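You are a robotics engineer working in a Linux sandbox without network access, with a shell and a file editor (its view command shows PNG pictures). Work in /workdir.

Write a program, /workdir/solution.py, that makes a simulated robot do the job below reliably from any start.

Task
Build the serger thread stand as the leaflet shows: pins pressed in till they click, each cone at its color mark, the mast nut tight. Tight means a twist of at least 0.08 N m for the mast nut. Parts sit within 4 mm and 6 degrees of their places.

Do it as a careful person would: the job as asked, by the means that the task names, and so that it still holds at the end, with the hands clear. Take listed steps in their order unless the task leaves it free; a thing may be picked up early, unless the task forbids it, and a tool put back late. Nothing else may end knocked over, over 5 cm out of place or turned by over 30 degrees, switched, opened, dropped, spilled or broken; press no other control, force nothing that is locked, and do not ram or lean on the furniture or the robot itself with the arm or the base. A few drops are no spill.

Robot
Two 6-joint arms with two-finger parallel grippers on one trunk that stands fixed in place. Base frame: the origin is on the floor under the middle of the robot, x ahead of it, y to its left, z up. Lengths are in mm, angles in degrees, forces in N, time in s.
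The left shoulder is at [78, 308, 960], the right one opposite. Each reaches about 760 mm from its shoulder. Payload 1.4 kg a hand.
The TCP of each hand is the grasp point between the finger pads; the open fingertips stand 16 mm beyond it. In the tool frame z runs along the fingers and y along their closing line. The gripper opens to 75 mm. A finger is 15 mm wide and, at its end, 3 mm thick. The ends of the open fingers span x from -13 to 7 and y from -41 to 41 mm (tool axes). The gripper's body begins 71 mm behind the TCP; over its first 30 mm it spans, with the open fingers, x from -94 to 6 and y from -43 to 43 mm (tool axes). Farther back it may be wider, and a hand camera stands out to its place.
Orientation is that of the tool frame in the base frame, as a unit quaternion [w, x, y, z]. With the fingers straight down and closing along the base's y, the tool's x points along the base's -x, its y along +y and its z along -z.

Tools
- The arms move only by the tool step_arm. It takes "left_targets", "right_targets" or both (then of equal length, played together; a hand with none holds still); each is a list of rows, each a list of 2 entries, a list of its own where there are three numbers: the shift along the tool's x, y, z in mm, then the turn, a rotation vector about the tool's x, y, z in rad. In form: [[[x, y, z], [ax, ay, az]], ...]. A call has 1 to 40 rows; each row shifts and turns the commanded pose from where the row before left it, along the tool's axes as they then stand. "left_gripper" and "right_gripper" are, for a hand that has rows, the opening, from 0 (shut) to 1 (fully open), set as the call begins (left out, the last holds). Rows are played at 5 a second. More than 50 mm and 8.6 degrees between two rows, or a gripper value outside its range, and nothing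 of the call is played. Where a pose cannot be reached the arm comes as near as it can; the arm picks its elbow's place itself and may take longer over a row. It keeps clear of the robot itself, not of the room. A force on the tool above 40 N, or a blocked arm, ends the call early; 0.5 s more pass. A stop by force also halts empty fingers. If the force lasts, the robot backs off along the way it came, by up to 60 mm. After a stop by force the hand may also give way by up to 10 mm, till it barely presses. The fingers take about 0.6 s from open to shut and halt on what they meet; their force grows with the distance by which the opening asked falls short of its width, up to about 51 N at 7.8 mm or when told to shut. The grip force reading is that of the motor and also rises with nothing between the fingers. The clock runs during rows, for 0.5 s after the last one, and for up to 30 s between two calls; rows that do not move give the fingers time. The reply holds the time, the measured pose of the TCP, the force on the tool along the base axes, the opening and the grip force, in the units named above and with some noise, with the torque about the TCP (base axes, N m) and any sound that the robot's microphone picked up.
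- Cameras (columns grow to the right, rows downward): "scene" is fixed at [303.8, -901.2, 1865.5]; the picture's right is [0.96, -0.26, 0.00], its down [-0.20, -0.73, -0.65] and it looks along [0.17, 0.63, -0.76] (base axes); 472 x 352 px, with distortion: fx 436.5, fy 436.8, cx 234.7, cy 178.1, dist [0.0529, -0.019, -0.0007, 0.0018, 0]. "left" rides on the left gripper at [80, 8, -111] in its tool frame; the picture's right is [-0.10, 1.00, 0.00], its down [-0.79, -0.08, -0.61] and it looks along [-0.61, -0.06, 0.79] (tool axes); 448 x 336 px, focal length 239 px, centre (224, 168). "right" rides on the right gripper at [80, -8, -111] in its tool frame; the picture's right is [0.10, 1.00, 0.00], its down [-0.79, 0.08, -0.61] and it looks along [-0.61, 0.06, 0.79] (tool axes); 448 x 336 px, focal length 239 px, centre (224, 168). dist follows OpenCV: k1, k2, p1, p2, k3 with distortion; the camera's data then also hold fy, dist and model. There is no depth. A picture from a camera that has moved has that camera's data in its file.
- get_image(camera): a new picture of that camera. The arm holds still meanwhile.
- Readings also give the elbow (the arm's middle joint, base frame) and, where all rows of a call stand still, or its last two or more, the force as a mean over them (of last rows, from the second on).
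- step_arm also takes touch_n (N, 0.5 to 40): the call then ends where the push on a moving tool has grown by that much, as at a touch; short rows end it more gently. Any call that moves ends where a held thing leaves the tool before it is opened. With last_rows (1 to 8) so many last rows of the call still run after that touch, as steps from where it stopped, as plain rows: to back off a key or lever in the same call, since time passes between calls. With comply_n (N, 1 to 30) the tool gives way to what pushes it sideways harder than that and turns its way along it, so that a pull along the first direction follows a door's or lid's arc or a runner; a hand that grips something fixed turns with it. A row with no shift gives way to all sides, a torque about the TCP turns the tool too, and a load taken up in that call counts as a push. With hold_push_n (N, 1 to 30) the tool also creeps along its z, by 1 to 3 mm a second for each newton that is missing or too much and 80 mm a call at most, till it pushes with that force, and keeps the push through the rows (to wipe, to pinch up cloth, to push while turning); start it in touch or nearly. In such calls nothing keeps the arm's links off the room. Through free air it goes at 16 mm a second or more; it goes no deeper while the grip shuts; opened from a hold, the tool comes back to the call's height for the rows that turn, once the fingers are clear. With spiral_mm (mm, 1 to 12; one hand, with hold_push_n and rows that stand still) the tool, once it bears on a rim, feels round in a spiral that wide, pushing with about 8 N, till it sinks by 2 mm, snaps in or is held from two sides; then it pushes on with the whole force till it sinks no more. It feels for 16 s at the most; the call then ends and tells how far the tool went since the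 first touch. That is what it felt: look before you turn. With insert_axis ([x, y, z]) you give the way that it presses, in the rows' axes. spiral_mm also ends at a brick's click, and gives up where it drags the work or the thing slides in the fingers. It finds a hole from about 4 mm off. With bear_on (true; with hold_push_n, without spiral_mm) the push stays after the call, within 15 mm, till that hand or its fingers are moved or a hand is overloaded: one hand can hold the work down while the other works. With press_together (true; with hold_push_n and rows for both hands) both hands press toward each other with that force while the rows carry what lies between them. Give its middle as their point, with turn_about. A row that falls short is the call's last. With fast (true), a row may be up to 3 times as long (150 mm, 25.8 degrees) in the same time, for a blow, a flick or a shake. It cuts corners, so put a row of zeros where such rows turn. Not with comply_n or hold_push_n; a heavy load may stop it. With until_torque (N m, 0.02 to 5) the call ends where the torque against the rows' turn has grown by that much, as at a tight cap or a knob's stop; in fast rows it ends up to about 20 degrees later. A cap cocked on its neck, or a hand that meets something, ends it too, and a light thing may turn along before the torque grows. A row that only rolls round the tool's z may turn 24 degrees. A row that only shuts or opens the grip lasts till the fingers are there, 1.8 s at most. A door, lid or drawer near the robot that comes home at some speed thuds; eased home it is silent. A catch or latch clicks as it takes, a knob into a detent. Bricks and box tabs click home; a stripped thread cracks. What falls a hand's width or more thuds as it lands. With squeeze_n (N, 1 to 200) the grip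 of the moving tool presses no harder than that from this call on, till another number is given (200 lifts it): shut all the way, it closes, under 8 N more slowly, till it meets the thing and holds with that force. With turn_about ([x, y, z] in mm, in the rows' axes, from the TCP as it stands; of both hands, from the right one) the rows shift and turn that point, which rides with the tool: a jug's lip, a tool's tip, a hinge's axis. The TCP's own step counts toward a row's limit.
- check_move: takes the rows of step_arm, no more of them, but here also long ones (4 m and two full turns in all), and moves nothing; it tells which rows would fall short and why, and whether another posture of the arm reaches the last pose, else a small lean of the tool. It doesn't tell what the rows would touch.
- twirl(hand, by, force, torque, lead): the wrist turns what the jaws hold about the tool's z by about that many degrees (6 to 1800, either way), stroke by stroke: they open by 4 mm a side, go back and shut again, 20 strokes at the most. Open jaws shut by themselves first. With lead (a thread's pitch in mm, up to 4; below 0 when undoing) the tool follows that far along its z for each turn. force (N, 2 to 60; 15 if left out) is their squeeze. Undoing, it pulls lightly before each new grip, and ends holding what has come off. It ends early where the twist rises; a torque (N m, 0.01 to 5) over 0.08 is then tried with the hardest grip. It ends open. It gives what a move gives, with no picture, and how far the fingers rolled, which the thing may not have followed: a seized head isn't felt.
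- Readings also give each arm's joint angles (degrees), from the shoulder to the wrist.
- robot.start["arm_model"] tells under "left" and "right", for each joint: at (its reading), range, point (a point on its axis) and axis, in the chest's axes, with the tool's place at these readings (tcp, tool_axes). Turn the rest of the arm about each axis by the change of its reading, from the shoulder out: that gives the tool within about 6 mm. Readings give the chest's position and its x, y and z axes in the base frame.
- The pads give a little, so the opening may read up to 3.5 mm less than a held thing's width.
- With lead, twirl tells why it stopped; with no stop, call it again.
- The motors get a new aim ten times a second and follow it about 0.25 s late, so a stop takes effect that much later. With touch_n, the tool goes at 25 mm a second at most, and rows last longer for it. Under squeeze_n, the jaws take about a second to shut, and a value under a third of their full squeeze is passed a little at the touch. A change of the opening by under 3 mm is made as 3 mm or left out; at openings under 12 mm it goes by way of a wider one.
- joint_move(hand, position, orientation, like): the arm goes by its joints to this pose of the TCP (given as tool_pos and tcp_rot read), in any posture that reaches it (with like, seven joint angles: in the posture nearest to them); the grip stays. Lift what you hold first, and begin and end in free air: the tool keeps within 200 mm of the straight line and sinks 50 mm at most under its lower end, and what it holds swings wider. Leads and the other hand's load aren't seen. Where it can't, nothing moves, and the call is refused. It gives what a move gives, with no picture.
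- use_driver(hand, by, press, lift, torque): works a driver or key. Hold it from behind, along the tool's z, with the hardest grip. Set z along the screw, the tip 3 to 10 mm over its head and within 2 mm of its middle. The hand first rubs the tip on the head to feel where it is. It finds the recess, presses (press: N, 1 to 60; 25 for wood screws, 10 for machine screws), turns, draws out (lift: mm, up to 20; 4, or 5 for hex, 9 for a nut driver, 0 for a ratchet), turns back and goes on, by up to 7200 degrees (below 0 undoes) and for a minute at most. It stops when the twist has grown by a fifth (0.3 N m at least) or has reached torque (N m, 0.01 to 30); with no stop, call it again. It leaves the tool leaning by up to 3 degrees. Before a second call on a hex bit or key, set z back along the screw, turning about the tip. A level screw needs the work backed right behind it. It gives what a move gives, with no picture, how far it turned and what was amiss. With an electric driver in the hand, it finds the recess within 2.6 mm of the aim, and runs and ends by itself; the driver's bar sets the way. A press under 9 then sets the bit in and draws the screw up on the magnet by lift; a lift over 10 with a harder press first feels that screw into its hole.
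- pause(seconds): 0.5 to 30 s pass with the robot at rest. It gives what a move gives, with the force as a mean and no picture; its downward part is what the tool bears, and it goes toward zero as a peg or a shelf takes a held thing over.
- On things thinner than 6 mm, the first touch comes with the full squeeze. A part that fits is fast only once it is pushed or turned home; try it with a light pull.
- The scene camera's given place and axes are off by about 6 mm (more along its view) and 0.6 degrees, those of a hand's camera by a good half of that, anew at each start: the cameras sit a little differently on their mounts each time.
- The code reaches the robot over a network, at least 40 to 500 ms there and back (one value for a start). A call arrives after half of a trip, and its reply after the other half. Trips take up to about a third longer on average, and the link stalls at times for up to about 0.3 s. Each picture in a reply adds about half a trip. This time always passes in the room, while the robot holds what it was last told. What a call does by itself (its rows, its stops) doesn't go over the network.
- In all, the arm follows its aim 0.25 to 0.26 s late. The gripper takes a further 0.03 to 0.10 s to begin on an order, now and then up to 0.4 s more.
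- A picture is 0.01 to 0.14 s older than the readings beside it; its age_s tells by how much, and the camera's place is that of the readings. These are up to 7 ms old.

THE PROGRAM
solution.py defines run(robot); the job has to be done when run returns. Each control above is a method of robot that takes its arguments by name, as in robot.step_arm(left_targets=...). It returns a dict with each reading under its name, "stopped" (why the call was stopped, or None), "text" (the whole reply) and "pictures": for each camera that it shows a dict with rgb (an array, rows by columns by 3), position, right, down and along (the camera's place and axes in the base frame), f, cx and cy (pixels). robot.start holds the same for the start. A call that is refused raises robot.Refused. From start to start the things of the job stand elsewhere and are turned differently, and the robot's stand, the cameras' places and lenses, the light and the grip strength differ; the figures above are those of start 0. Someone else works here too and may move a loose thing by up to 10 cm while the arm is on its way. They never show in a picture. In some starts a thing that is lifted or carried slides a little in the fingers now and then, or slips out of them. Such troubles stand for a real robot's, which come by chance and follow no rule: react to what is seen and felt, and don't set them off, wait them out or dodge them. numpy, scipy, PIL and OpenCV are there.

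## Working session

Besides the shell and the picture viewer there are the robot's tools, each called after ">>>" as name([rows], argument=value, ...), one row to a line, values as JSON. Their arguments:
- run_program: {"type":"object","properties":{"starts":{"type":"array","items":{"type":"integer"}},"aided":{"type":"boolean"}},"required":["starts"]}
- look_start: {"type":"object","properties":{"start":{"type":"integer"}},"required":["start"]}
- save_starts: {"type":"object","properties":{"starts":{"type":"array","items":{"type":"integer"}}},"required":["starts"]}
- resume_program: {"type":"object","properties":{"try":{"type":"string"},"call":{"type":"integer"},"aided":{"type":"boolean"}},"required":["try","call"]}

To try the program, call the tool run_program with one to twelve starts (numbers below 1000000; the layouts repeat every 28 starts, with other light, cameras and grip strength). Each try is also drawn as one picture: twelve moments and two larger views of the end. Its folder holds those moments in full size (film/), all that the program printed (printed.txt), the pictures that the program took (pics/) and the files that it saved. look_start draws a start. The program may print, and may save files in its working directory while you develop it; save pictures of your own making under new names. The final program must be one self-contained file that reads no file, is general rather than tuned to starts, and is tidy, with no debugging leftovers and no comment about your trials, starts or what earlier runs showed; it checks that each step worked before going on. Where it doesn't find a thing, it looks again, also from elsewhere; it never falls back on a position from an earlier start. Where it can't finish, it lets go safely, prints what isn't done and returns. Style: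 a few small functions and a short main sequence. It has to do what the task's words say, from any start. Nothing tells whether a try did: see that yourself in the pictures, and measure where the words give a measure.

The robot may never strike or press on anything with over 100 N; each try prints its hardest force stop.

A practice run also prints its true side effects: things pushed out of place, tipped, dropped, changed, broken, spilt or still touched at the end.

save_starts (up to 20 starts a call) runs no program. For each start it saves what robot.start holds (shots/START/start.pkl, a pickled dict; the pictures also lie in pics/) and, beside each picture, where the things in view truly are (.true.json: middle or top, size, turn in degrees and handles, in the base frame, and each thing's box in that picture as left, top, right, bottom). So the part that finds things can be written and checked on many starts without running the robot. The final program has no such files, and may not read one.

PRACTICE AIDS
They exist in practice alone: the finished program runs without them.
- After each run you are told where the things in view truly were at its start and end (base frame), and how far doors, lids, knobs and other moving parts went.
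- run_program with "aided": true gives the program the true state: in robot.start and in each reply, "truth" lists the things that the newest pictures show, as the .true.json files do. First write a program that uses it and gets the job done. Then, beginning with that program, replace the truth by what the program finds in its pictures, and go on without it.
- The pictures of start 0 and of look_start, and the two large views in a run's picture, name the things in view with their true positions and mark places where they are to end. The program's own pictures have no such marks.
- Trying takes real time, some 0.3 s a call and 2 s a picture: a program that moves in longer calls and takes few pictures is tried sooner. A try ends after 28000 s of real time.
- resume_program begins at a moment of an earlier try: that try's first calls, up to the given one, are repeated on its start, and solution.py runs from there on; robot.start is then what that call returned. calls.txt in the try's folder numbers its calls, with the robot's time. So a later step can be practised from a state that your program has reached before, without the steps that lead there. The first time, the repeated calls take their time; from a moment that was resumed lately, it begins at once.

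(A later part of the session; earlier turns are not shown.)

```bash
cd /workdir && cat src/f_do.py
```

```text
# ---------------------------------------------------------------- handling

# How a part goes on: how far above its seat it meets its mate, the sink that proves that it is in, the force
# for feeling that, the greatest force for pressing it home, and by how many degrees it is turned to and fro.
Fit = namedtuple('Fit', 'rim sink probe press yaw')
FITS = {'pin': Fit(12, 2.5, 7, 34, 0), 'holder': Fit(80, 8, 2, 4, 0), 'cone': Fit(76, 8, 2, 5, 0),
        'mast': Fit(22, 7, 4, 12, 2), 'extension': Fit(20, 7, 4, 12, 2), 'bar': Fit(22, 7, 2, 8, 3),
        'nut': Fit(4, 2, 2, 3, 8)}


def slide(part, anyhow):
    """How a held part may have moved: downward between the pads and about their closing line, or anyhow."""
    down = np.r_[part.parent.pose[2, :3] * (1, 0, 1), 0, 0, 0]
    doubt = spread((6, .5, 6), (1, 7, 1)) if anyhow else spread(.1, (.1, 1.5, .1)) + np.outer(down, down) * 1.5 ** 2
    A = adjoint(inv(part.local))
    return A @ doubt @ A.T


def look(arm, *loose):
    """Takes a picture and updates the map, with these parts and the held ones free to have moved."""
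    world, shot = arm.world, arm.snap()
    held = [a.load for a in world.arms if a.load]
    for part in set(loose) & set(world.parts) - set(held):
        part.loosen(spread(.3, .4))
    for anyhow in False, True:
        for part in held:
            part.loosen(slide(part, anyhow))
        arm.take_in(shot, dict.fromkeys([*held, *loose]))
        if not any(part.seen > 15 and part.match < .45 for part in held):
            break
    return shot


def colour_shown(part, shot):
    """The share of a part's outline along which the picture has the part's colour."""
    points, normals, weights, layers = part.world.visible(shot.pose, part)
    return weights @ sample(shot.colours, layers, pixels(apply(inv(shot.pose) @ part.pose, points)) - 3 * normals) / weights.sum()


def watch(arm, part, *loose):
    """Looks at a part and its neighbours. Those that are no longer where they were are taken off the map."""
    shot = look(arm, *loose, part)
    if shot.pose is None:
        raise Trouble('cannot make out the scene round the ' + part.kind)
    near = [p for p in arm.world.parts if p.known and not p.parent and norm((p.pose - part.pose)[:3, 3]) < 170]
    moved = [p for p in near if p.seen > 15 and p.match < .3
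             and (p is part or not (p.done or p.steady) and colour_shown(p, shot) < .35)]
    for p in moved:
        p.known = False
    if moved:
        raise Trouble('the %s has moved' % moved[0].kind)


def seize(grasp, part):
    """Closes in on a part, from above and looking on the way, and grips it."""
    arm = grasp.arm
    arm.span = grasp.width
    arm.grip(arm.span + SPARE)
    part.misses.append(part.pose @ grasp.tool)
    above = shift(z=np.array([80, 60, 40])) @ part.pose @ grasp.tool @ shift(z=-55)
    q, room = arm.rough(above)
    for pose in above[(room > 2) & (clearance(arm.outline(q, 75)[0], arm.obstacles()) > 19) & (part.parent is None)][:1]:
        arm.travel(pose)
        watch(arm, part)
    arm.travel(part.pose @ grasp.tool @ shift(z=-55))
    for back in (20, 0):
        watch(arm, part)
        arm.line(part.pose @ grasp.tool @ shift(z=-back))
        arm.settle(part.pose @ grasp.tool @ shift(z=-back))
    watch(arm, part)
    arm.settle(part.pose @ grasp.tool, 1.5)
    arm.grip(0)
    if abs(arm.opening + 1 - grasp.width) > 4.5:
        part.known = part.parent is not None
        raise Trouble('missed the ' + part.kind)
    part.misses.pop()
    part.put(part.pose, spread(.9, 1.5), arm)
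    arm.load = part


def let_go(arm):
    arm.load, arm.trim = None, np.zeros(6)
    arm.grip(max(arm.opening + 4, arm.span + SPARE))
    arm.line(arm.pose @ shift(z=-50))


def fetch(part, how):
    """Picks a part up and, if the plan says so, hands it over. Returns the arm that holds it."""
    arm = how.first.arm
    arm.other.park()
    seize(how.first, part)
    arm.line(shift(z=35) @ arm.pose, 7)
    look(arm)
    if how.second:
        arm.travel(how.meeting @ inv(part.local))
        look(arm)
        seize(how.second, part)
        let_go(arm)
        arm.park()
        arm = arm.other
        look(arm)
    return arm


def suits(arm, pose, rise, force=0):
    """Of the poses that are the same for the held part: how well the best one suits the arm, and its turn."""
    part = arm.load
    scores = rate(arm, pose @ spins(part.kind) @ inv(part.local), np.full(len(spins(part.kind)), arm.opening), rise, part, force)
    return scores.max(), spins(part.kind)[scores.argmax()]


class Mating:
    """The moves that put a held part onto or into its host."""

    def __init__(self, arm, host, seat):
        self.arm, self.part, self.host, self.fit = arm, arm.load, host, FITS[arm.load.kind]
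        score, spin = suits(arm, host.pose @ seat, self.fit.rim + 10, self.fit.press)
        self.seat, self.offset = seat @ spin, (0, 0)
        if score <= 0:
            unload(arm)
            raise Trouble('cannot bring the %s to its place with this grip' % self.part.kind)

    def tool(self, height, lean=(0, 0, 0)):
        rim = self.host.pose @ self.seat @ shift(*self.offset, self.fit.rim)
        return rim @ twist(np.r_[0, 0, 0, np.radians(lean)]) @ shift(z=height - self.fit.rim) @ inv(self.part.local)

    def height(self):
        return (inv(self.host.pose @ self.seat) @ self.part.pose)[2, 3]

    def stray(self, mm):
        self.offset = self.arm.world.random.normal(size=2).clip(-2, 2) * mm

    def hover(self):
        self.arm.approach(self.tool(self.fit.rim + 4), self.part.local[:3, 3])

    def mouth(self):
        return (self.host.pose @ self.seat)[:3, 3] + (0, 0, self.fit.rim)

    def inspect(self, both):
        """Looks at the part and its host. The other hand's camera adds what the own one can hardly tell: depth."""
        look(self.arm, self.host)
        if both:
            view(self.arm.other, self.mouth(), 0, 45, 250, self.mouth()[2] + 20)
            self.arm.other.park()

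    def push(self, heights, force, rock=0., yaw=1.):
        """Pushes the part to these heights, rocking and turning it by some degrees."""
        a = np.arange(len(heights)) * np.pi / 3
        leans = np.c_[np.cos(a), np.sin(a), yaw * self.fit.yaw * np.sin(a * .75)] * rock
        leans[-1] = 0
        force = min(force, strength(self.arm, self.arm.rough(self.tool(0))[0], self.mouth()))
        return self.arm.follow([self.tool(h, lean) for h, lean in zip(heights, leans)], force, self.mouth())

    def engage(self):
        """Feels for the hole at the spot that the cameras give, then around it."""
        rim, sink = self.fit.rim, self.fit.sink
        self.arm.travel(self.tool(rim + 25))
        look(self.arm, self.host)
        self.arm.line(self.tool(rim + 12))
        for k in range(24):
            self.stray(min(.25 * k, 1.8))
            if k % 3 == 0:
                self.hover()
                self.inspect(k % 6 == (0 if self.part.kind in ('bar', 'nut') else 3))
            self.hover()
            self.push(rim + np.array([2, 0, -2]), 0)
            self.push(np.linspace(rim - 2, rim - sink - 4, 10), self.fit.probe, .7)
            if self.height() < rim - sink:
                return
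        raise Trouble('the %s does not go on' % self.part.kind)

    def lower(self):
        """Slides the part down, easing it off and aside where it catches, and presses until it clicks or is home."""
        catches = 0
        while (before := self.height()) > 9.5 and catches < 24:
            self.push(np.linspace(before, max(before - 18, 0), 9), self.fit.probe, .5, 1 + catches % 4)
            if self.height() > before - 2:
                catches += 1
                self.stray(1.2)
                self.push([self.height() + 3] * 5, 0)
                if catches % 4 == 0:
                    self.inspect(True)
                self.push(self.height() - np.array([2, 4]), 0)
        for force in np.r_[np.arange(10, self.fit.press, 5), [self.fit.press] * 3]:
            text = self.push([max(self.height() - 4, 0)] * 14, force, 1.2)
            if 'snap' in text or self.part.kind != 'pin' and self.height() < 2.5:
                return
        if self.part.kind == 'pin' or self.height() > 7:
            raise Trouble('the %s does not go home' % self.part.kind)


def put_down(arm, rest):
    part = arm.load
    score, spin = suits(arm, rest, 30)
    if score <= 0:
        raise Trouble('cannot put the %s down there' % part.kind)
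    rest = rest @ spin
    arm.travel(shift(z=30) @ rest @ inv(part.local))
    look(arm)
    arm.line(shift(z=12) @ rest @ inv(part.local))
    arm.approach(shift(z=5) @ rest @ inv(part.local), part.local[:3, 3], 1.5)
    arm.follow([shift(z=z) @ rest @ inv(part.local) for z in (3, 1, 0, -1, -2, -2)], 1, rest[:3, 3])
    part.put(rest, spread((3, 3, .5), 2))
    let_go(arm)
    watch(arm, part)


def unload(arm):
    """Puts what a hand holds down on a free place."""
    for rest in itertools.chain(rests(arm.load), rests(arm.load, True)):
        if suits(arm, rest, 30)[0] > 0:
            return put_down(arm, rest)
    raise Trouble('no place to put the %s down' % arm.load.kind)


def bring(parts, goal):
    """Gets the handiest of these parts into a hand that can take it to the goal."""
    fit = FITS[parts[0].kind]
    there = ratings(parts[0], goal, fit.rim + 10, fit.press)
    options = [(part, ratings(part, part.pose, 30)) for part in parts]
    part, here = max(options, key=lambda o: max(p.score for p in plan_direct(*o, there)) + .2 * np.max(o[1]))
    how = plan(part, here, there)
    if how.score < .6 and (how.score < .3 or part.kind in ('holder', 'cone')):
        score, first, rest = plan_relay(part, here, there)
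        if score > how.score + .12:
            put_down(fetch(part, first), rest)
            how = plan(part, ratings(part, part.pose, 30), there)
    if how.score <= 0:
        raise Trouble('cannot reach the ' + part.kind)
    return fetch(part, how)


def sits(part, goal):
    miss = inv(goal) @ part.pose
    return norm(miss[:2, 3]) < 3.5 and -8 < miss[2, 3] < 3.5 and miss[2, 2] > np.cos(np.radians(6))


def swayed(world):
    """The mast and what it carries, loosened: they have play."""
    stack = [p for p in world.parts if p.done and p.kind in ('mast', 'extension', 'bar')]
    for part in stack:
        sway = .2 + part.pose[2, 3] / 130
        part.loosen(spread((sway, sway, .2), (.6, .6, 2.5)))
    return stack


def mount(arm, host, seat):
    """Puts the held part on its seat, lets go and sees that it sits there."""
    part, mating = arm.load, Mating(arm, host, seat)
    mating.engage()
    mating.lower()
    part.put(host.pose @ mating.seat, spread(.7, .7))
    let_go(arm)
    watch(arm, part, *swayed(arm.world))
    if not sits(part, host.pose @ seat):
        raise Trouble('the %s does not sit right' % part.kind)


def heading(T):
    """By how many degrees a bar is turned from the board's y."""
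    return (np.degrees(np.arctan2(T[1, 0], T[0, 0])) + 90) % 180 - 90


def plan_strokes(nut, seat):
    """The grasp that turns the nut farthest in one go, at the start of its stroke, and the stroke's angle."""
    tools, widths, _ = grasps('nut')
    options = []
    for arm, scores in zip(nut.world.arms, ratings(nut, seat, 12)):
        worst = scores = scores * (.6 - tools[..., 2, 2].clip(-.6, .5))
        for steps in range(1, 9):
            worst = np.minimum(worst, np.roll(scores, steps, 0))
            spin, k = np.unravel_index(worst.argmax(), worst.shape)
            options.append((worst.max() * steps ** .7, Grasp(arm, tools[spin, k], widths[k]), steps * GRIPS['nut'][0]))
    score, grasp, angle = max(options, key=lambda o: o[0])
    if score <= 0:
        raise Trouble('cannot reach the nut to turn it')
    return grasp, angle


def look_at_top(arm, nut):
    nut.loosen(spread((1.5, 1.5, 1), .5))
    look(arm, *swayed(arm.world), nut)


def stroke(arm, poses, axis, limit):
    """Turns the gripped nut through these poses; returns the twist that it takes at the end."""
    with contextlib.suppress(Trouble):
        arm.follow(poses, 2, axis, until_torque=limit)
    return arm.torque[2] + np.cross(arm.pose[:3, 3] - axis, arm.force)[2] / 1000


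def tighten(nut, bar):
    """Screws the nut down in strokes until its twist has risen twice, and sets the bar straight again."""
    top = lambda: shift(*apply(bar.pose, [(0, 0, bar.high[2])])[0])
    (arm, grasp, _), angle = plan_strokes(nut, top())
    arm.other.park()
    arm.span = 27
    arm.grip(27 + SPARE)
    arm.travel(top() @ shift(z=12) @ grasp @ shift(z=-45))
    look_at_top(arm, nut)
    arm.line(top() @ shift(z=14) @ grasp)
    twists, tight, squeeze = [], 0, 27
    for k in range(int(11 * 360 / angle)):
        seat = top()
        height = np.clip(nut.pose[2, 3] - seat[2, 3], 0, 7)
        tool = lambda degrees, rise=0: seat @ turn('z', degrees) @ shift(z=height + rise) @ grasp
        turned = lambda: np.degrees(untwist(arm.pose @ inv(tool(0)))[5])
        arm.approach(tool(0), inv(grasp)[:3, 3], 1.5)
        arm.grip(0, squeeze)
        if arm.opening < 22:
            nut.known = False
            raise Trouble('missed the nut')
        twists.append(stroke(arm, tool(np.linspace(0, -angle, angle // 5 + 1)), seat[:3, 3], .2 if height < 2.5 else 1))
        rise = (twists[-1] - np.median(twists[:8])) * (height < 2.5)
        tight = tight + 1 if rise > .09 else 0
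        squeeze += 8 * (rise < .17 and (tight > 0 or k * angle > 7.5 * 360))
        end = turned()
        for _ in range(3 * (tight > 2)):
            look_at_top(arm, nut)
            end += np.clip(-1.5 - heading(bar.pose), 0, 8)
            arm.follow([tool(end)] * 2)
        arm.grip(27 + SPARE)
        arm.follow(tool(np.linspace(end, 0, angle // 6), 9))
        if k % 2 == 0 or tight > 2:
            look_at_top(arm, nut)
        if tight > 2 and abs(heading(bar.pose) + 1.5) < 3:
            arm.trim = np.zeros(6)
            arm.line(arm.pose @ shift(z=-50))
            return
    raise Trouble('the nut does not get tight')
```

```bash
cd /workdir && cat src/g_find.py src/h_main.py
```

```text
# ---------------------------------------------------------------- finding things

def fixture(world, kind, solids, parent=None):
    body = Body(world, kind, shift(), spread(0, 0), parent)
    Shape.__init__(body, solids)
    return body


def mat_pose(arms, shots):
    """The rectangle that covers the most pink and the least wood, in the robot's frame."""
    uv, votes, bins = grid(np.arange(4, 448, 6), np.arange(4, 336, 6)), [], np.arange(-1200, 1201, 10)
    for arm, shot in zip(arms, shots):
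        camera = arm.local @ arm.camera.local
        rays = np.c_[(uv - CENTRE) / FOCAL, np.ones(len(uv))] @ camera[:3, :3].T
        pink, wood, _, dark = (sample(shot.colours, layer, uv) for layer in range(4))
        points = camera[:3, 3] + rays * (HEIGHT - camera[2, 3]) / rays[:, 2:]
        votes.append(np.c_[points, pink - wood - .15][(rays[:, 2] < -.2) & (dark == 0)])
    votes, options = np.vstack(votes), []
    for yaw in range(-30, 31, 3):
        x, y, _ = apply(turn('z', -yaw), votes[:, :3]).T
        cells = np.histogram2d(x, y, (bins, bins), weights=votes[:, 3])[0]
        cover = cv2.GaussianBlur(cv2.boxFilter(cells, -1, (MAT[1] // 5, MAT[0] // 5), normalize=False), (0, 0), 1.5)
        i, j = np.unravel_index(cover.argmax(), cover.shape)
        options.append((cover.max(), turn('z', yaw) @ shift(bins[i], bins[j], HEIGHT)))
    return max(options, key=lambda o: o[0])[1]


def find_board(world, shots):
    """Finds the mat with the base and the racks on it, from higher up if need be."""
    for attempt in range(6):
        board = mat_pose(world.arms, shots)
        world.trunk.put(inv(board), adjoint(board) @ spread((20, 20, 3), (.3, .3, 3)) @ adjoint(board).T)
        for body in world.fixed:
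            body.known = True
        for arm, shot in zip(world.arms, shots):
            arm.take_in(shot)
        if any(arm.located for arm in world.arms):
            return [shot for shot in shots if shot.pose is not None]
        for body in world.fixed:
            body.known = False
        for arm in world.arms:
            arm.travel(world.trunk.pose @ shift(280, arm.side * (180 + 40 * attempt), 1070) @ turn('y', -4 * attempt) @ DOWN)
        shots = [arm.snap() for arm in world.arms]
    raise Trouble('cannot find the base')


def map_world(robot):
    """Sets up the map: the arms, their cameras by the fingers in view, the board and what has to be kept clear of."""
    world = World()
    world.trunk = Body(world, 'trunk', shift(), spread(0, 0))
    world.arms = [Arm(world, robot, world.trunk, name) for name in ('left', 'right')]
    world.fixed, world.parts = [fixture(world, kind, SHAPES[kind]) for kind in ('mat', 'racks', 'base', 'socket')], []
    shots = [Shot(robot.start['pictures'][arm.name]['rgb']) for arm in world.arms]
    for arm, shot in zip(world.arms, shots):
        tips = fixture(world, 'fingers', fingers(arm.opening), arm)
        for _ in range(2):
            world.update(shot, arm.camera, [tips], [])
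        tips.known, shot.pose = False, None
    shots = find_board(world, shots)
    fixture(world, 'ground', [box((-205, 600), (-700, 700), (-60, TABLE), 500), box((-175, 175), (-420, 420), (-60, -.2), 500)])
    shoulders = [lathe((55, 861), (55, 1010), x=60, y=y, sides=8) for y in (-300, 300)]
    fixture(world, 'ground', [box((-100, 165), (-460, 460), (500, 861), 500), *shoulders], world.trunk)
    fixture(world, 'leaflet', [box((230, 600), (-400, 220), (TABLE, 300), 500)])
    return world, shots


def view(arm, target, swing=0, tilt=0, distance=330, floor=150):
    """Looks at the target, with the hand swung round it and tilted by about so many degrees."""
    turns, tilts, far = arm.world.random.uniform((-80, -15, .7), (80, 55, 1.5), (2000, 3)).T
    x, y, _ = target - (arm.parent.pose @ arm.root)[:3, 3]
    cameras = turn('z', np.degrees(np.arctan2(y, x)) + turns) @ turn('y', -tilts) @ DOWN @ arm.camera.local
    cameras[:, :3, 3] = target - distance * far[:, None] * (cameras[:, :3, :3] @ (0, -.3, .95))
    tools = cameras @ inv(arm.camera.local)
    q, room = arm.rough(tools)
    costs = abs(turns - swing) / 50 + abs(tilts - tilt) / 50 + 3 * abs(far - 1) + (10 - room).clip(0) / 5
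    for k in np.argsort(np.where((room > 4) & (tools[:, 2, 3] > floor), costs, np.inf))[:60]:
        if room[k] > 4 and clearance(arm.outline(q[k], arm.opening)[0], arm.obstacles()) > 29:
            with contextlib.suppress(Trouble):
                arm.travel(tools[k])
                shot = look(arm)
                return None if shot.pose is None else shot


CELL, STOREY = 5, 7  # the search's steps across the table and upward
CELLS = np.stack(np.meshgrid(np.arange(-195, 400, CELL), np.arange(-545, 560, CELL), indexing='ij'), -1)


def top_at(x, y):
    """The height of the table, the mat or the base."""
    return np.select([(abs(x - ROW) < 50) & (abs(y) < 180), (abs(x) < MAT[0]) & (abs(y) < MAT[1])], [DECK, 0], TABLE)


@functools.lru_cache(None)
def postures(kind):
    """Each way in which a part can rest on a top: its poses by heading, with points inside it and around it."""
    shape, random = Shape(SHAPES[kind]), np.random.default_rng(0)
    hull = Solid(np.vstack([s.corners for s in shape.solids]) - shape.middle, 500)
    points = random.uniform(shape.low - 14, shape.high + 14, (5000, 3))
    depth, found = np.min([s.distance(points) for s in shape.solids], axis=0), []
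    for ray in (0, 0, -1), (1, 0, 0), (0, 0, 1):
        *normal, drop = hull.planes[(hull.planes[:, :3] @ ray / -hull.planes[:, 3]).argmax()]
        axis = unit(np.cross(normal, (0, 0, -1)) + (1e-6, 0, 0))
        pose = twist(np.r_[0, 0, -drop, axis * np.arccos(-normal[2])]) @ shift(*-shape.middle)
        step = np.clip(450 / norm(apply(pose, shape.edges[:, :3])[:, :2], axis=1).max(), 0, 30)
        around = points[(depth > 7) & (depth < 14) & (apply(pose, points)[:, 2] > 2)]
        found.append((turn('z', np.arange(0, GRIPS[kind][0] if ray[2] else 360, step)) @ pose, points[depth < -2.5][:40], around[:40]))
    return found


def colour_space(part, shots, storeys):
    """For places above the top: the share of the pictures that show the part's colour there."""
    world, heights = part.world, np.arange(storeys)[:, None, None] * STOREY + top_at(*CELLS.T).T
    points = np.c_[np.tile(CELLS.reshape(-1, 2), (storeys, 1)), heights.ravel()]
    seen = [apply(inv(shot.pose), points) for shot in shots]
    inside = np.array([(abs(pixels(p) - CENTRE) < CENTRE).all(1) & (p[:, 2] > 0) for p in seen])
    hits = inside * np.array([sample(shot.colours, part.layer, pixels(p)) for shot, p in zip(shots, seen)])
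    some = np.flatnonzero(hits.any(0))
    things = [b for b in world.present() if b.kind != 'hand']
    for k, shot in enumerate(shots):
        eye, ahead = shot.pose[:3, 3], some[inside[k, some]]
        inside[k, ahead] = ~covered(eye, points[ahead], things + shot.hands)
        ahead = np.flatnonzero(hits[k] * inside[k])
        inside[k, ahead] = ~covered(eye, 3 * points[ahead] - 2 * eye, [b for b in things if b.colour == part.colour])
    return ((hits * inside).sum(0) / (inside.sum(0) + .3)).reshape(heights.shape).astype(np.float32)


def guesses(part, shots, near):
    """For each posture, the poses at which the part would fill a patch of its colour best, either way round."""
    kinds = postures(part.kind)
    space = np.pad(colour_space(part, shots, int(max(part.high[2], 2 * part.high[0]) + 18) // STOREY), ((0, 2), (40, 40), (40, 40)))
    for poses, inside, around in kinds:
        scores = np.zeros((len(poses), *CELLS.shape[:2]), np.float32)
        for score, pose in zip(scores, poses):
            for points, weight in (inside, 1), (around, -.6):
                for i, j, k in (apply(pose, points) / (CELL, CELL, STOREY) + (40.5, 40.5, .5)).astype(int):
                    score += space[k, i:i + score.shape[0], j:j + score.shape[1]] * np.float32(weight / len(points))
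        best = scores.max(0) * ((CELLS[..., 0] < 235) | (CELLS[..., 1] > 190))
        best *= 1 if near is None else norm(CELLS - near[:2], axis=2) < 150
        for _ in range(3):
            i, j = np.unravel_index(best.argmax(), best.shape)
            for way in (0, 180)[:1 + (abs(poses[0, 2, 2]) < .9)] if best[i, j] > .25 else ():
                yield shift(*CELLS[i, j], top_at(*CELLS[i, j])) @ turn('z', way) @ poses[scores[:, i, j].argmax()]
            best[norm(CELLS - CELLS[i, j], axis=2) < 35] = 0


def sight(part, shot):
    """What a picture would show of a part. Edges within its silhouette count less."""
    T, others = inv(shot.pose) @ part.pose, [b for b in part.world.present() if b.kind != 'hand'] + shot.hands
    points, normals, weights, layers = part.world.visible(shot.pose, part, others)
    beside = 2 * (apply(T, points) + np.c_[normals, 0 * weights] * 2)
    inner = covered(shot.pose[:3, 3], apply(shot.pose, beside), [part])
    return shot, T, points, normals, weights * np.where(inner, .3, 1), layers


def refine(part, pose, shots, nested):
    """Fits a guessed pose to the pictures that show the most of it; returns its score and the pose.
    Free on a level top the part cannot tilt; on a step or against something it can. Unless nested, it overlaps nothing."""
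    others = [b for b in part.world.present() if b.kind not in ('mat', 'ground', 'leaflet', 'hand')]
    balls, turns = part.balls(), 900 / norm(part.high - part.low)
    tops = top_at(*(apply(pose, balls[:, :3])[:, :2] * [[[1.02]], [[.98]]]).T)
    level = np.ptp(tops) == 0 and clearance(carried(shift(z=6) @ pose, balls), others) > 2
    doubt = spread((6, 6, .4), (.5, .5, turns)) if level else spread((6, 6, 5), turns)
    for size in 1, .7, .5, .3:
        part.local = pose
        sights = sorted([sight(part, shot) for shot in shots], key=lambda s: -s[4].sum())[:4]
        sights = [s for s in sights if s[4].sum() > 5]
        if not sights:
            return 0, pose
        A = adjoint(inv(pose) @ shift(*apply(pose, [part.middle])[0]))
        step, score = part.world.climb(A @ doubt @ A.T * size ** 2, sights, 200)
        pose, shots = pose @ twist(step), [s[0] for s in sights]
    score *= (1 - 8 / (8 + sum(s[4].sum() for s in sights))) * (1 if len(sights) > 1 else .55)
    overlap = 0 if nested else max(-4 - clearance(carried(pose, balls), others), 0)
    return score - .03 * (1 - pose[2, 2]) - .15 * overlap, pose


def candidates(part, shots, near=None, hints=()):
    """The scores and poses of what may be the part in these pictures, the best first."""
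    part.known, before = False, part.local
    poses = (*hints, *guesses(part, shots, near)) if shots else ()
    options = [refine(part, pose, shots, k < len(hints)) for k, pose in enumerate(poses)]
    return sorted([(.3, before), *options], key=lambda o: -o[0])


def locate(part, *where):
    """Searches the pictures for a part; returns whether it is on the map now."""
    score, pose = candidates(part, *where)[0]
    if part.kind == 'bar' and pose[2, 2] < 0:
        pose = pose @ shift(z=part.high[2]) @ turn('y', 180)
    part.put(pose, spread(1.5, 150 / norm(part.high - part.low)))
    part.known = score > (.72 if part.kind == 'nut' else .6)
    return part.known


def bore_shows(nut, shot):
    """Above 0 if a picture shows the nut's bore on the face where the map has it, below 0 if on the other one."""
    T = inv(shot.pose) @ nut.pose
    eye = inv(T)[:3, 3]
    z = nut.high[2] * (eye[2] > 0)
    disc, ring = grid(range(-3, 4), range(-3, 4), [z]), apply(turn('z', np.arange(0, 360, 30)), [(7.5, 0, z)])[:, 0]
    inner, outer = (sample(shot.rgb.mean(2)[None], 0, pixels(apply(T, points))) for points in (disc, ring))
    dark = np.clip(.7 - np.percentile(inner, 15) / (np.percentile(outer, 30) + 1), -.25, .5)
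    return max(abs(unit(eye - (0, 0, z))[2]) - .35, 0) * (-dark if z else dark)


def read_marks(world, shots):
    """The colour of the mark at each hole."""
    points, votes = grid([2], np.add.outer(HOLES, (-8, 0, 8)).ravel(), [DECK + .5]), 0
    for shot in shots:
        seen = apply(inv(shot.pose), points)
        shown = (abs(pixels(seen) - CENTRE) < CENTRE).all(1) & ~covered(shot.pose[:3, 3], points, world.present())
        votes += np.array([sample(shot.colours, list(COLOURS).index(c), pixels(seen)) * shown for c in THREADS])
    votes = votes.reshape(4, 4, 3).sum(2)
    return [THREADS[k] for k in max(itertools.permutations(range(4)), key=lambda order: votes[order, range(4)].sum())]


SPOTS = [(-70, 170, 0), (-110, 360, 0), (20, 310, -40), (220, 300, -10), (80, 330, 35),
         (-70, -150, 0), (20, -300, 40), (200, -400, -20), (130, -330, 0), (-60, -380, -30), (-110, -440, 20)]


def survey(world, vary=0):
    """Pictures of the whole table."""
    shots = []
    for x, y, swing in SPOTS + vary * world.random.normal(size=(len(SPOTS), 3)):
        arm = world.arms[int(y < 0)]
        arm.other.park()
        shots.append(view(arm, np.array([x, y, 0]), swing, vary))
    return [shot for shot in shots if shot]


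def circle(part, distance, floor):
    """Pictures of a part's place from four sides."""
    world, target = part.world, apply(part.pose, [part.middle])[0]
    arm = world.arms[int(target[1] < world.trunk.pose[1, 3])]
    arm.other.park()
    shots = [view(arm, target, swing, tilt, distance, floor) for swing, tilt in ((-60, 30), (0, 0), (0, 35), (60, 30))]
    return [shot for shot in shots if shot]


def places(part):
    """Where to look for a part: where it was last, then at the likeliest spots of ever new surveys."""
    yield part.pose
    for vary in 12, 24, 36:
        tried = []
        for _, pose in candidates(part, survey(part.world, vary)):
            if len(tried) < 3 and all(norm((pose - other)[:3, 3]) > 80 for other in tried):
                tried.append(pose)
                yield pose


def search(part, *hints):
    """Finds a part that is not on the map. The nut is then seen from close by, to tell which way up it is."""
    last = part.pose
    for place in places(part):
        part.local = place
        if locate(part, circle(part, 300, 150), place[:3, 3], (last, *hints)) and part.kind == 'nut':
            shots = circle(part, 150, 35)
            locate(part, shots, part.pose[:3, 3], [part.pose])
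            if sum(bore_shows(part, shot) for shot in shots) < 0:
                part.local = part.pose @ shift(z=part.high[2]) @ turn('x', 180)
        if part.known:
            part.steady = norm((part.pose - last)[:3, 3]) < 5
            return
    part.local = last
    raise Trouble('cannot find the ' + part.kind)


# ---------------------------------------------------------------- the job

def take_stock(world, shots):
    """Puts the parts on the map; returns the colours of the marks."""
    racked = [('pin', shift(*xy, 2)) for xy in RACK] + [(kind, shift(*xy)) for kind, xy in BLOCKS.items()]
    world.parts += [Body(world, kind, pose, spread(.5, .5)) for kind, pose in racked]
    for part in world.parts:
        part.steady = True
    shots = shots + survey(world)
    for kind, colour in [('cone', c) for c in THREADS] + [('bar', 'white')] + [('holder', 'white')] * 4 + [('nut', 'dark')]:
        part = Body(world, kind, shift(), spread(0, 0))
        part.colour = colour
        world.parts.append(part)
        locate(part, shots)
    return read_marks(world, shots)


def get_clear(world):
    """After a trouble: notes what has left the fingers, opens the empty hands and takes both hands up."""
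    world.arms[0].call('pause', seconds=1)
    for arm in sorted(world.arms, key=lambda a: bool(a.load)):
        arm.trim = np.zeros(6)
        if arm.has_dropped():
            arm.load.put(arm.load.pose, spread(0, 0))
            arm.load.known, arm.load = False, None
        if not arm.load and clearance(arm.outline(arm.q, arm.opening)[0], world.parts) < 15:
            let_go(arm)
        poses = shift(z=np.arange(110, 0, -10)) @ arm.pose
        for pose, q, room in zip(poses, *arm.rough(poses)):
            if room > 1 and pose[2, 3] < 290 and (arm.load or arm.free(arm.q, q, 2)):
                arm.line(pose, 6)
                break


def persist(step, world, *arguments):
    """Does a step, and tries it again from a safe place if it goes wrong."""
    for _ in range(8):
        try:
            return step(world, *arguments)
        except Trouble as trouble:
            print('Trouble:', trouble)
            with contextlib.suppress(Trouble):
                get_clear(world)
    raise Trouble('too many tries at one step')


def install(world, kind, host, seat, colour=None):
    """Puts a part of this kind on its seat, which is given in the host's frame, and returns it."""
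    parts = [p for p in world.parts if p.kind == kind and not p.done and colour in (None, p.colour)]
    arm = next((a for a in world.arms if a.load), None)
    if not arm:
        for part in world.parts:
            if not part.known:
                search(part, *[host.pose @ seat] * (part in parts))
    if arm or not any(sits(part, host.pose @ seat) for part in parts):
        mount(arm or bring(parts, host.pose @ seat), host, seat)
    part = next(p for p in parts if sits(p, host.pose @ seat))
    part.done = True
    return part


def fasten(world, extension, bar):
    nut = next(p for p in world.parts if p.kind == 'nut')
    install(world, 'nut', extension, shift(z=107.8))
    nut.done = False
    tighten(nut, bar)
    nut.done = True


def build(world, colours):
    pins = [persist(install, world, 'pin', world.fixed[2], shift(ROW, y, DECK - 12)) for y in HOLES]
    for pin in pins:
        persist(install, world, 'holder', pin, shift(z=12))
    lying = [p.colour for p in world.parts if p.kind == 'cone' and p.pose[2, 2] < .5]
    for pin, colour in sorted(zip(pins, colours), key=lambda job: job[1] in lying):
        persist(install, world, 'cone', pin, shift(z=15.9), colour)
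    mast = persist(install, world, 'mast', world.fixed[3], shift(ROW, 0, 22))
    extension = persist(install, world, 'extension', mast, shift(z=90))
    lengthwise = turn('z', -90 * round(np.degrees(np.arctan2(extension.pose[1, 0], extension.pose[0, 0])) / 90))
    bar = persist(install, world, 'bar', extension, shift(z=89.8) @ lengthwise)
    world.parts[-1].known = False
    persist(fasten, world, extension, bar)


def withdraw(world):
    """Puts down what the hands still hold and takes them away."""
    for arm in world.arms:
        with contextlib.suppress(Trouble):
            if arm.load:
                unload(arm)
        with contextlib.suppress(Trouble):
            arm.park()


def run(robot):
    try:
        world, shots = map_world(robot)
    except Trouble as trouble:
        return print('Nothing is done:', trouble)
    try:
        build(world, take_stock(world, shots))
        print('The stand is built.')
    except Trouble as trouble:
        print('Gave up: %s. Not in place or not tight: %s.' % (trouble, ', '.join(p.kind for p in world.parts if not p.done)))
    withdraw(world)
```

```bash
cd /workdir && cat src/x_dbg.py src/x_log.py src/x_run.py src/x_short.py lib.py mont.py sub.py build.sh; ls runs/029_start92 | head -20; grep -n "nut" runs/029_start92/printed.txt | sed -n 1,400p | cut -c1-250 | awk 'NR<6 || /o17|o18|look 17|look 18|look 19/'
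```

```text
# ---- development only
import pickle, time, sys, types, glob, os, traceback
from PIL import Image
np.set_printoptions(precision=2, suppress=True, linewidth=200)
NAMES = {'cone holder': 'holder', 'serger cone': 'cone', 'spool pin': 'pin', 'steel mast': 'mast', 'mast extension': 'extension',
         'thread guide bar': 'bar', 'mast nut': 'nut'}
COUNT = [0]
def deg(T):
    return untwist(T) * [1, 1, 1, 57.3, 57.3, 57.3]
def overlay(world, shot, tag=''):
    im = cv2.resize(shot.rgb, None, fx=2, fy=2, interpolation=cv2.INTER_CUBIC)
    for b in world.present():
        if b.kind in ('hand', 'ground', 'leaflet'): continue
        p = world.visible(shot.pose, b)[0]
        for u, v in (pixels(apply(inv(shot.pose) @ b.pose, p)) + .5) * 2 - .5:
            cv2.circle(im, (int(u * 16), int(v * 16)), 9, (255, 0, 0) if b.parent is None else (0, 255, 0), -1, cv2.LINE_AA, 4)
    im = np.ascontiguousarray(im[::-1, ::-1]); cv2.putText(im, '%d %s' % (COUNT[0], tag), (5, 25), 0, .8, (255, 255, 0), 2)
    Image.fromarray(im).save('o%03d.jpg' % COUNT[0], quality=88); COUNT[0] += 1

class Proxy:
    def __init__(self, robot, n=0): self._r, self.start, self.Refused, self.n, self.last, self.truth = robot, robot.start, robot.Refused, n, robot.start, []
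    def __getattr__(self, k):
        def f(**a):
            r = getattr(self._r, k)(**a); self.n += 1
            if 't' in r: self.last = r
            if 'truth' in r: self.truth = r['truth']
            odd = [l for l in r['text'].split('\n') if k != 'get_image' and ('short' in l or not l.startswith(('left', 'right', 'chest', 't:', 'stops so', 'stopped in', 'truth', 'every row'))) and l.strip()]
            if odd or r.get('stopped'): print('      #%d %s: %s | %s' % (self.n, k, r.get('stopped'), ' '.join(odd)[:300]))
            return r
        return f

class Pick(pickle.Pickler):
    def persistent_id(self, o):
        if isinstance(o, Proxy): return 'robot'
        if isinstance(o, type) and globals().get(o.__name__) is o: return 'class ' + o.__name__
def checkpoint(w, tag):
    n = w.arms[0].robot.n
    with open('ck%04d.pkl' % n, 'wb') as f: Pick(f).dump((w, COUNT[0]))
    print('CHECKPOINT', n, tag, 't', w.arms[0].robot.last['t'])
def restore(robot, folder, n):
    proxy = Proxy(robot, n)
    class U(pickle.Unpickler):
        def persistent_load(self, k): return proxy if k == 'robot' else globals()[k[6:]]
    w, COUNT[0] = U(open('/workdir/runs/%s/ck%04d.pkl' % (folder, n), 'rb')).load()
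    return w

def wrap(owner, name, after=None, before=None):
    get = (lambda: owner[name]) if isinstance(owner, dict) else (lambda: getattr(owner, name))
    f = get()
    def g(*a, **k):
        s = before(*a, **k) if before else None
        r = f(*a, **k)
        if after: after(r, s, *a, **k)
        return r
    if isinstance(owner, dict): owner[name] = g
    else: setattr(owner, name, g)

def terr(b):
    w = b.world; ts = [t for t in w.arms[0].robot.truth if NAMES.get(t['name']) == b.kind and 'centre' in t]
    if not ts or w.o is None: return -1
    return min(norm(t['centre'] - w.o - apply(b.pose, [b.middle])[0]) for t in ts)
def _look(shot, s, arm, *loose):
    w = arm.world; bs = list(dict.fromkeys(w.fixed + list(loose) + [a.load for a in w.arms if a.load]))
    print('  look', COUNT[0], '#%d' % arm.robot.n, arm.name, 'tool', deg(inv(s[0]) @ arm.pose), ' '.join('%s %.2f' % (b.kind, b.match) for b in w.fixed if b.seen > 4),
          *['| %s m%.2f s%.0f e%.1f %s' % (b.kind, b.match, b.seen, terr(b), deg(inv(s[1][b]) @ b.local)) for b in bs if b not in w.fixed and b in s[1]],
          *['| low %s%s m%.2f s%.0f e%.1f' % (b.kind, '*' * b.done, b.match, b.seen, terr(b)) for b in w.parts if b.known and b not in bs and b.seen > 10 and b.match < .45])
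    if shot.pose is None: print('  NO FIT'); shot.pose = arm.camera.pose; overlay(w, shot, arm.name); shot.pose = None
    else: overlay(w, shot, arm.name)
wrap(globals(), 'look', _look, lambda arm, *l: (arm.pose, {b: b.local for b in arm.world.parts}))
def _rel(m): return deg(inv(m.host.pose @ m.seat) @ m.part.pose)
wrap(Mating, 'hover', lambda r, s, m: print('    hover', np.array(m.offset), _rel(m), 'calls', m.arm.robot.n - s, 'trim', m.arm.trim), lambda m: m.arm.robot.n)
wrap(Mating, 'push', lambda r, s, m, h, f, *a: print('    push #%d to %.1f with %.0f:' % (m.arm.robot.n, h[-1], f), _rel(m), 'F', m.arm.force, 'open', m.arm.opening))
wrap(globals(), 'seize', lambda r, s, g, p: print('   seized', p.kind, 'width', g.arm.opening, 'of', g.width, 'miss', deg(inv(p.pose @ g.tool) @ g.arm.pose)))
def _gr(g, p): return '%s at %s dir %s w %.0f' % (g.arm.name, g.tool[:3, 3].round(), g.tool[:3, 2], g.width) if g else ''
wrap(globals(), 'fetch', None, lambda p, how: print(' fetch', p.kind, p.pose[:3, 3].round(), 'score %.2f' % how.score, _gr(how.first, p), '->', _gr(how.second, p), '' if how.meeting is None else how.meeting[:3, 3].round()))
wrap(globals(), 'put_down', None, lambda arm, rest: print(' put down at', rest[:3, 3]))
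wrap(globals(), 'plan_strokes', lambda r, s, nut, seat: print(' strokes', _gr(r[0], nut), r[1]))
wrap(globals(), 'look_at_top', lambda r, s, arm, nut: [print('    top: nut', nut.pose[:3, 3], 'bar', bar.pose[:3, 3], 'heading %.1f' % heading(bar.pose)) for bar in arm.world.parts if bar.kind == 'bar'])
wrap(globals(), 'stroke', lambda r, s, arm, poses, axis, limit: print('    stroke #%d torque' % arm.robot.n, arm.torque, 'twist %.2f' % r, 'miss', deg(inv(poses[-1]) @ arm.pose), 'open', arm.opening))
wrap(globals(), 'colour_shown', lambda r, s, p, shot: print('    colour', p.kind, '%.2f e%.1f' % (r, terr(p))))
wrap(World, 'update', lambda r, s, w, shot, cam, anchors, loose, proof=0, doubt=0: proof > 0 and print('   afresh', r))
SCORES = []
wrap(globals(), 'refine', lambda r, s, *a: SCORES.append(r[0]))
def _locate(r, s, part, shots, *a, **k):
    print(' locate', part.kind, part.colour, r, np.sort(SCORES)[::-1][:3], apply(part.pose, [part.middle])[0].round(), 'axis', part.pose[:3, 2], 'e%.1f' % terr(part)); SCORES.clear()
wrap(globals(), 'locate', _locate)
wrap(globals(), 'read_marks', lambda r, s, *a: print(' marks', r))
wrap(globals(), 'bore_shows', lambda r, s, *a: print('    bore %.2f' % r))

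RESUME = None
_run, _persist, _map, _stock, STEP = run, persist, map_world, take_stock, [0]
def persist(step, w, *a):
    STEP[0] += 1
    if STEP[0] <= len(w.results): return w.results[STEP[0] - 1]
    checkpoint(w, 'step %d' % STEP[0])
    w.results.append(_persist(step, w, *a)); return w.results[-1]
def map_world(robot):
    if RESUME: return restore(robot, *RESUME), None
    World.o = None
    w, shots = _map(Proxy(robot)); w.results = []
    m = [t['centre'] for t in robot.start.get('truth', []) if t['name'] == 'steel mast']
    w.o = np.array([m[0][0] + 65, m[0][1] + 240, 751.]) if m else None
    return w, shots
def take_stock(w, shots):
    if not RESUME: w.colours = _stock(w, shots)
    return w.colours
def run(robot):
    try: _run(robot)
    except Exception: traceback.print_exc(file=sys.stdout)
    for _ in range(2500): print(end=' ')

def build(world, colours):
    mast = persist(install, world, 'mast', world.fixed[3], shift(ROW, 0, 22))
    extension = persist(install, world, 'extension', mast, shift(z=90))
    lengthwise = turn('z', -90 * round(np.degrees(np.arctan2(extension.pose[1, 0], extension.pose[0, 0])) / 90))
    bar = persist(install, world, 'bar', extension, shift(z=89.8) @ lengthwise)
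    world.parts[-1].known = False
    persist(fasten, world, extension, bar)
import sys,time,json
exec(''.join(open('/workdir/src/'+f).read() for f in ('a_geo.py','b_shapes.py','c_map.py','d_arm.py','e_plan.py','f_do.py','g_find.py','h_main.py','x_dbg.py')))
import tools as tl
def ck(folder,n):
    class U(pickle.Unpickler):
        def persistent_load(self, k): return None if k == 'robot' else globals()[k[6:]]
    return U(open('/workdir/runs/%s/ck%04d.pkl' % (folder, n), 'rb')).load()[0]
def setpic(arm,folder,n,opening=None):
    fn=sorted([f for f in glob.glob('/workdir/runs/%s/pics/*.json'%folder) if '/000_' not in f and 'true' not in f],key=lambda f:int(f.split('/')[-1].split('_')[0]))[n]; assert arm.name in fn
    c=json.load(open(fn))
    C=shift(*c['position']); C[:3,:3]=Rotation.from_matrix(np.c_[c['right'],c['down'],c['along']]).as_matrix()
    along, right = unit(np.array([-80, -8. * arm.side, 104])), unit(np.array([-8. * arm.side, 80, 0]))
    mount = shift(80, 8 * arm.side, -111); mount[:3, :3] = np.c_[right, np.cross(along, right), along]
    T=C@inv(mount); x,y,z,w=Rotation.from_matrix(T[:3,:3]).as_quat(); n_=arm.name
    arm.read({n_+'_tcp_rot':[w,x,y,z],n_+'_tool_pos':T[:3,3],n_+'_contact_force':[0,0,0],n_+'_joint angles':0,n_+'_wrist_torque':0,n_+'_opening':opening or arm.opening})
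    return Shot(np.array(Image.open(fn[:-4]+'png'))[...,:3])
import sys,glob
from tools import *
d=sys.argv[1]; ids=[int(a) for a in sys.argv[3:]]; cols=int(sys.argv[2])
ims=[np.array(Image.open(glob.glob(f'runs/{d}*/o{i:03d}.jpg')[0])) for i in ids]
g=grid(ims,cols)
if g.shape[1]>1900: g=cv2.resize(g,None,fx=1900/g.shape[1],fy=1900/g.shape[1],interpolation=cv2.INTER_AREA)
save(g,'a')
def sub(f, a, b, n=1):
    s = open('/workdir/src/' + f).read()
    assert s.count(a) >= 1, (f, a)
    assert n != 1 or s.count(a) == 1, (f, a, s.count(a))
    open('/workdir/src/' + f, 'w').write(s.replace(a, b))
def cut(f, start, end, new):
    """replace from start up to (not including) end"""
    s = open('/workdir/src/' + f).read()
    assert s.count(start) == 1, (f, start, s.count(start))
    i = s.index(start); j = s.index(end, i) if end else len(s)
    open('/workdir/src/' + f, 'w').write(s[:i] + new + s[j:])
#!/bin/bash
cd /workdir; cat src/[a-h]_*.py "$@" > solution.py; python -m py_compile solution.py
calls.txt
ck0039.pkl
ck0074.pkl
ck0111.pkl
ck0145.pkl
ck0183.pkl
ck0222.pkl
ck0262.pkl
ck0298.pkl
ck0335.pkl
ck0375.pkl
ck0413.pkl
ck0455.pkl
ck0522.pkl
ck0558.pkl
ck0628.pkl
ck0868.pkl
film
film.png
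o000.jpg
23: locate nut dark True [0.94 0.85 0.84] [ -58. -429.    4.] axis [-0.38  0.27  0.89] e1.2
33:  look 16 #60 left tool [-0.25 -2.09 -0.28 -0.09 -0.04  0.29] mat 0.97 racks 0.61 base 0.88 socket 0.90 | pin m0.87 s66 e1.1 [ 0.28  0.01 -0.26  0.03 -0.19  0.  ] | low extension m0.13 s50 e0.2 | low nut m0.20 s39 e2.0
35:  look 17 #65 left tool [ 0.09 -0.5   0.13 -0.04  0.03  0.12] mat 0.98 racks 0.57 base 0.90 socket 0.84 | pin m0.85 s66 e0.3 [ 0.05 -0.02 -0.07 -0.    0.04  0.  ] | low extension m0.41 s24 e0.3 | low nut m0.23 s39 e1.9
41:  look 18 #74 left tool [ 0.08  0.1   0.37 -0.08 -0.01  0.02] mat 0.98 racks 0.64 base 0.91 socket 0.79 | pin m0.91 s82 e0.3 [-0.02  0.09  0.14 -0.    0.25  0.01] | low extension m0.41 s25 e0.3 | low nut m0.15 s28 e2.0
69:  look 32 #129 left tool [-0.7   1.12  0.02 -0.12 -0.12  0.08] mat 0.94 racks 0.64 base 0.94 | pin m0.74 s72 e1.0 [ 0.59 -0.16 -0.26 -0.15 -0.61 -0.02] | low nut m0.15 s41 e2.1
450:  look 172 #885 right tool [ 0. -0.  0. -0.  0.  0.] mat 0.59 racks 0.72 base 0.57 socket 0.44 | low holder* m0.07 s13 e0.7 | low holder* m0.35 s15 e0.6 | low nut m0.24 s20 e1.9
452:  look 173 #888 right tool [-0.33  0.4  -0.14 -0.05 -0.06 -0.03] mat 0.88 racks 0.66 | low nut m0.31 s88 e1.5
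453:  look 174 #891 right tool [ 0.58 -0.68  0.05  0.11  0.09  0.02] mat 0.84 racks 0.87 | low nut m0.30 s97 e1.3
454:  look 175 #894 right tool [ 0.79  0.37  0.15 -0.05  0.12  0.06] mat 0.57 racks 0.67 base 0.59 socket 0.73 | low holder* m0.29 s21 e0.4 | low holder* m0.04 s15 e0.7 | low holder* m0.39 s19 e0.6 | low nut m0.42 s83 e0.9
460:  look 176 #898 right tool [-0.45 -0.01 -0.25 -0.03 -0.12  0.03] mat 0.99 racks 0.26 base 0.03 | nut m0.51 s71 e2.4 [-0.87  0.64  0.6  -1.57 -0.61 -0.08]
461:  look 177 #901 right tool [-0.06 -0.05  0.01  0.02 -0.01 -0.02] mat 0.63 | nut m0.52 s89 e2.7 [-0.22  0.22  0.08  0.55 -0.97 -0.28]
462:  look 178 #906 right tool [ 0.61  0.49  0.26 -0.04  0.11 -0.04] mat 0.27 racks 0.43 | nut m0.36 s93 e2.5 [ 0.23 -0.29  0.27  0.02  0.05 -0.15]
463:  look 179 #909 right tool [ 0.69 -0.14  0.4   0.04  0.14  0.02] mat 0.20 racks 0.40 | nut m0.38 s94 e3.0 [-0.16  0.24  0.44  0.12 -0.03 -0.08]
465:  look 180 #912 right tool [-0.66  0.29 -0.25  0.01 -0.17 -0.21] mat 1.00 racks 0.26 | nut m0.53 s63 e4.7 [ 0.96 -0.23  3.56  4.29  7.29 -0.11]
466:  look 181 #916 right tool [ 0.04  0.49  0.81 -0.17 -0.1  -0.09] mat 1.00 racks 0.64 base 0.93 socket 0.50 | extension m0.00 s0 e2.8 [-0.03  0.05  0.05 -0.04 -0.03  0.  ] | nut m0.56 s62 e4.3 [-0.14  0.05  0.46  0.03  0.22 -0.09] | low holder* m0
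468:  look 182 #921 right tool [ 1.47  0.77  0.29 -0.18  0.25 -0.08] mat 1.00 racks 0.63 base 0.90 socket 0.51 | extension m0.00 s0 e2.9 [-0. -0.  0. -0.  0. -0.] | nut m0.47 s65 e3.8 [ 0.17  0.2   0.21 -0.11  0.02 -0.06] | low bar* m0.14 s227 e5.9 |
479:  look 183 #940 right tool [ 4.18  0.91  0.3  -0.15  0.62  0.22] mat 0.90 racks 0.66 base 0.90 socket 0.79 | extension m0.00 s0 e2.3 [-0.01 -0.01 -0.   -0.    0.   -0.  ] | nut m0.50 s63 e4.0 [-0.11 -0.26  0.58 -0.07  0.36 -0.08] | low bar* m0.14
490:  look 184 #959 right tool [ 4.78  1.77  1.17 -0.29  0.49  0.42] mat 0.80 racks 0.71 base 0.93 | extension m0.00 s0 e7.3 [-0.01  0.    0.01 -0.   -0.    0.  ] | nut m0.49 s65 e5.2 [ 0.12 -0.49  1.51 -0.27 -0.32  0.06] | low cone* m0.39 s58 e0.5 |
501:  look 185 #975 right tool [ 4.    1.12  0.68 -0.19  0.5   0.25] mat 0.88 racks 0.68 base 0.94 socket 0.18 | extension m0.00 s0 e9.1 [-0. -0.  0. -0. -0. -0.] | nut m0.53 s66 e6.4 [-0.1   0.1   0.16 -0.07  0.18 -0.12] | low cone* m0.01 s23 e0.4 |
512:  look 186 #993 right tool [ 2.65  1.11  0.63 -0.2   0.3   0.22] mat 0.85 racks 0.59 base 0.93 | extension m0.00 s0 e9.9 [-0. -0.  0.  0. -0. -0.] | nut m0.48 s66 e4.9 [-0.11 -0.11  0.12 -0.02  0.25 -0.05] | low cone* m0.41 s30 e0.4 | low cone* m
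523:  look 187 #1010 right tool [ 3.37  1.18  0.77 -0.18  0.35  0.35] mat 0.81 racks 0.72 base 0.85 | extension m0.00 s0 e10.1 [-0. -0.  0.  0. -0.  0.] | nut m0.53 s67 e6.3 [ 0.05 -0.14  0.27 -0.08 -0.   -0.12] | low cone* m0.41 s27 e0.4 | low cone*
535:  look 188 #1027 right tool [-1.83 -0.14  0.53 -0.04 -0.35 -0.09] mat 0.99 racks 0.69 base 0.90 socket 0.48 | mast m0.69 s40 e1.3 [-0.01 -0.13  0.02 -0.51 -0.53  0.11] | extension m0.00 s3 e3.4 [-0.01  0.    0.01 -0.   -0.01  0.  ] | bar m0.80 s3
```

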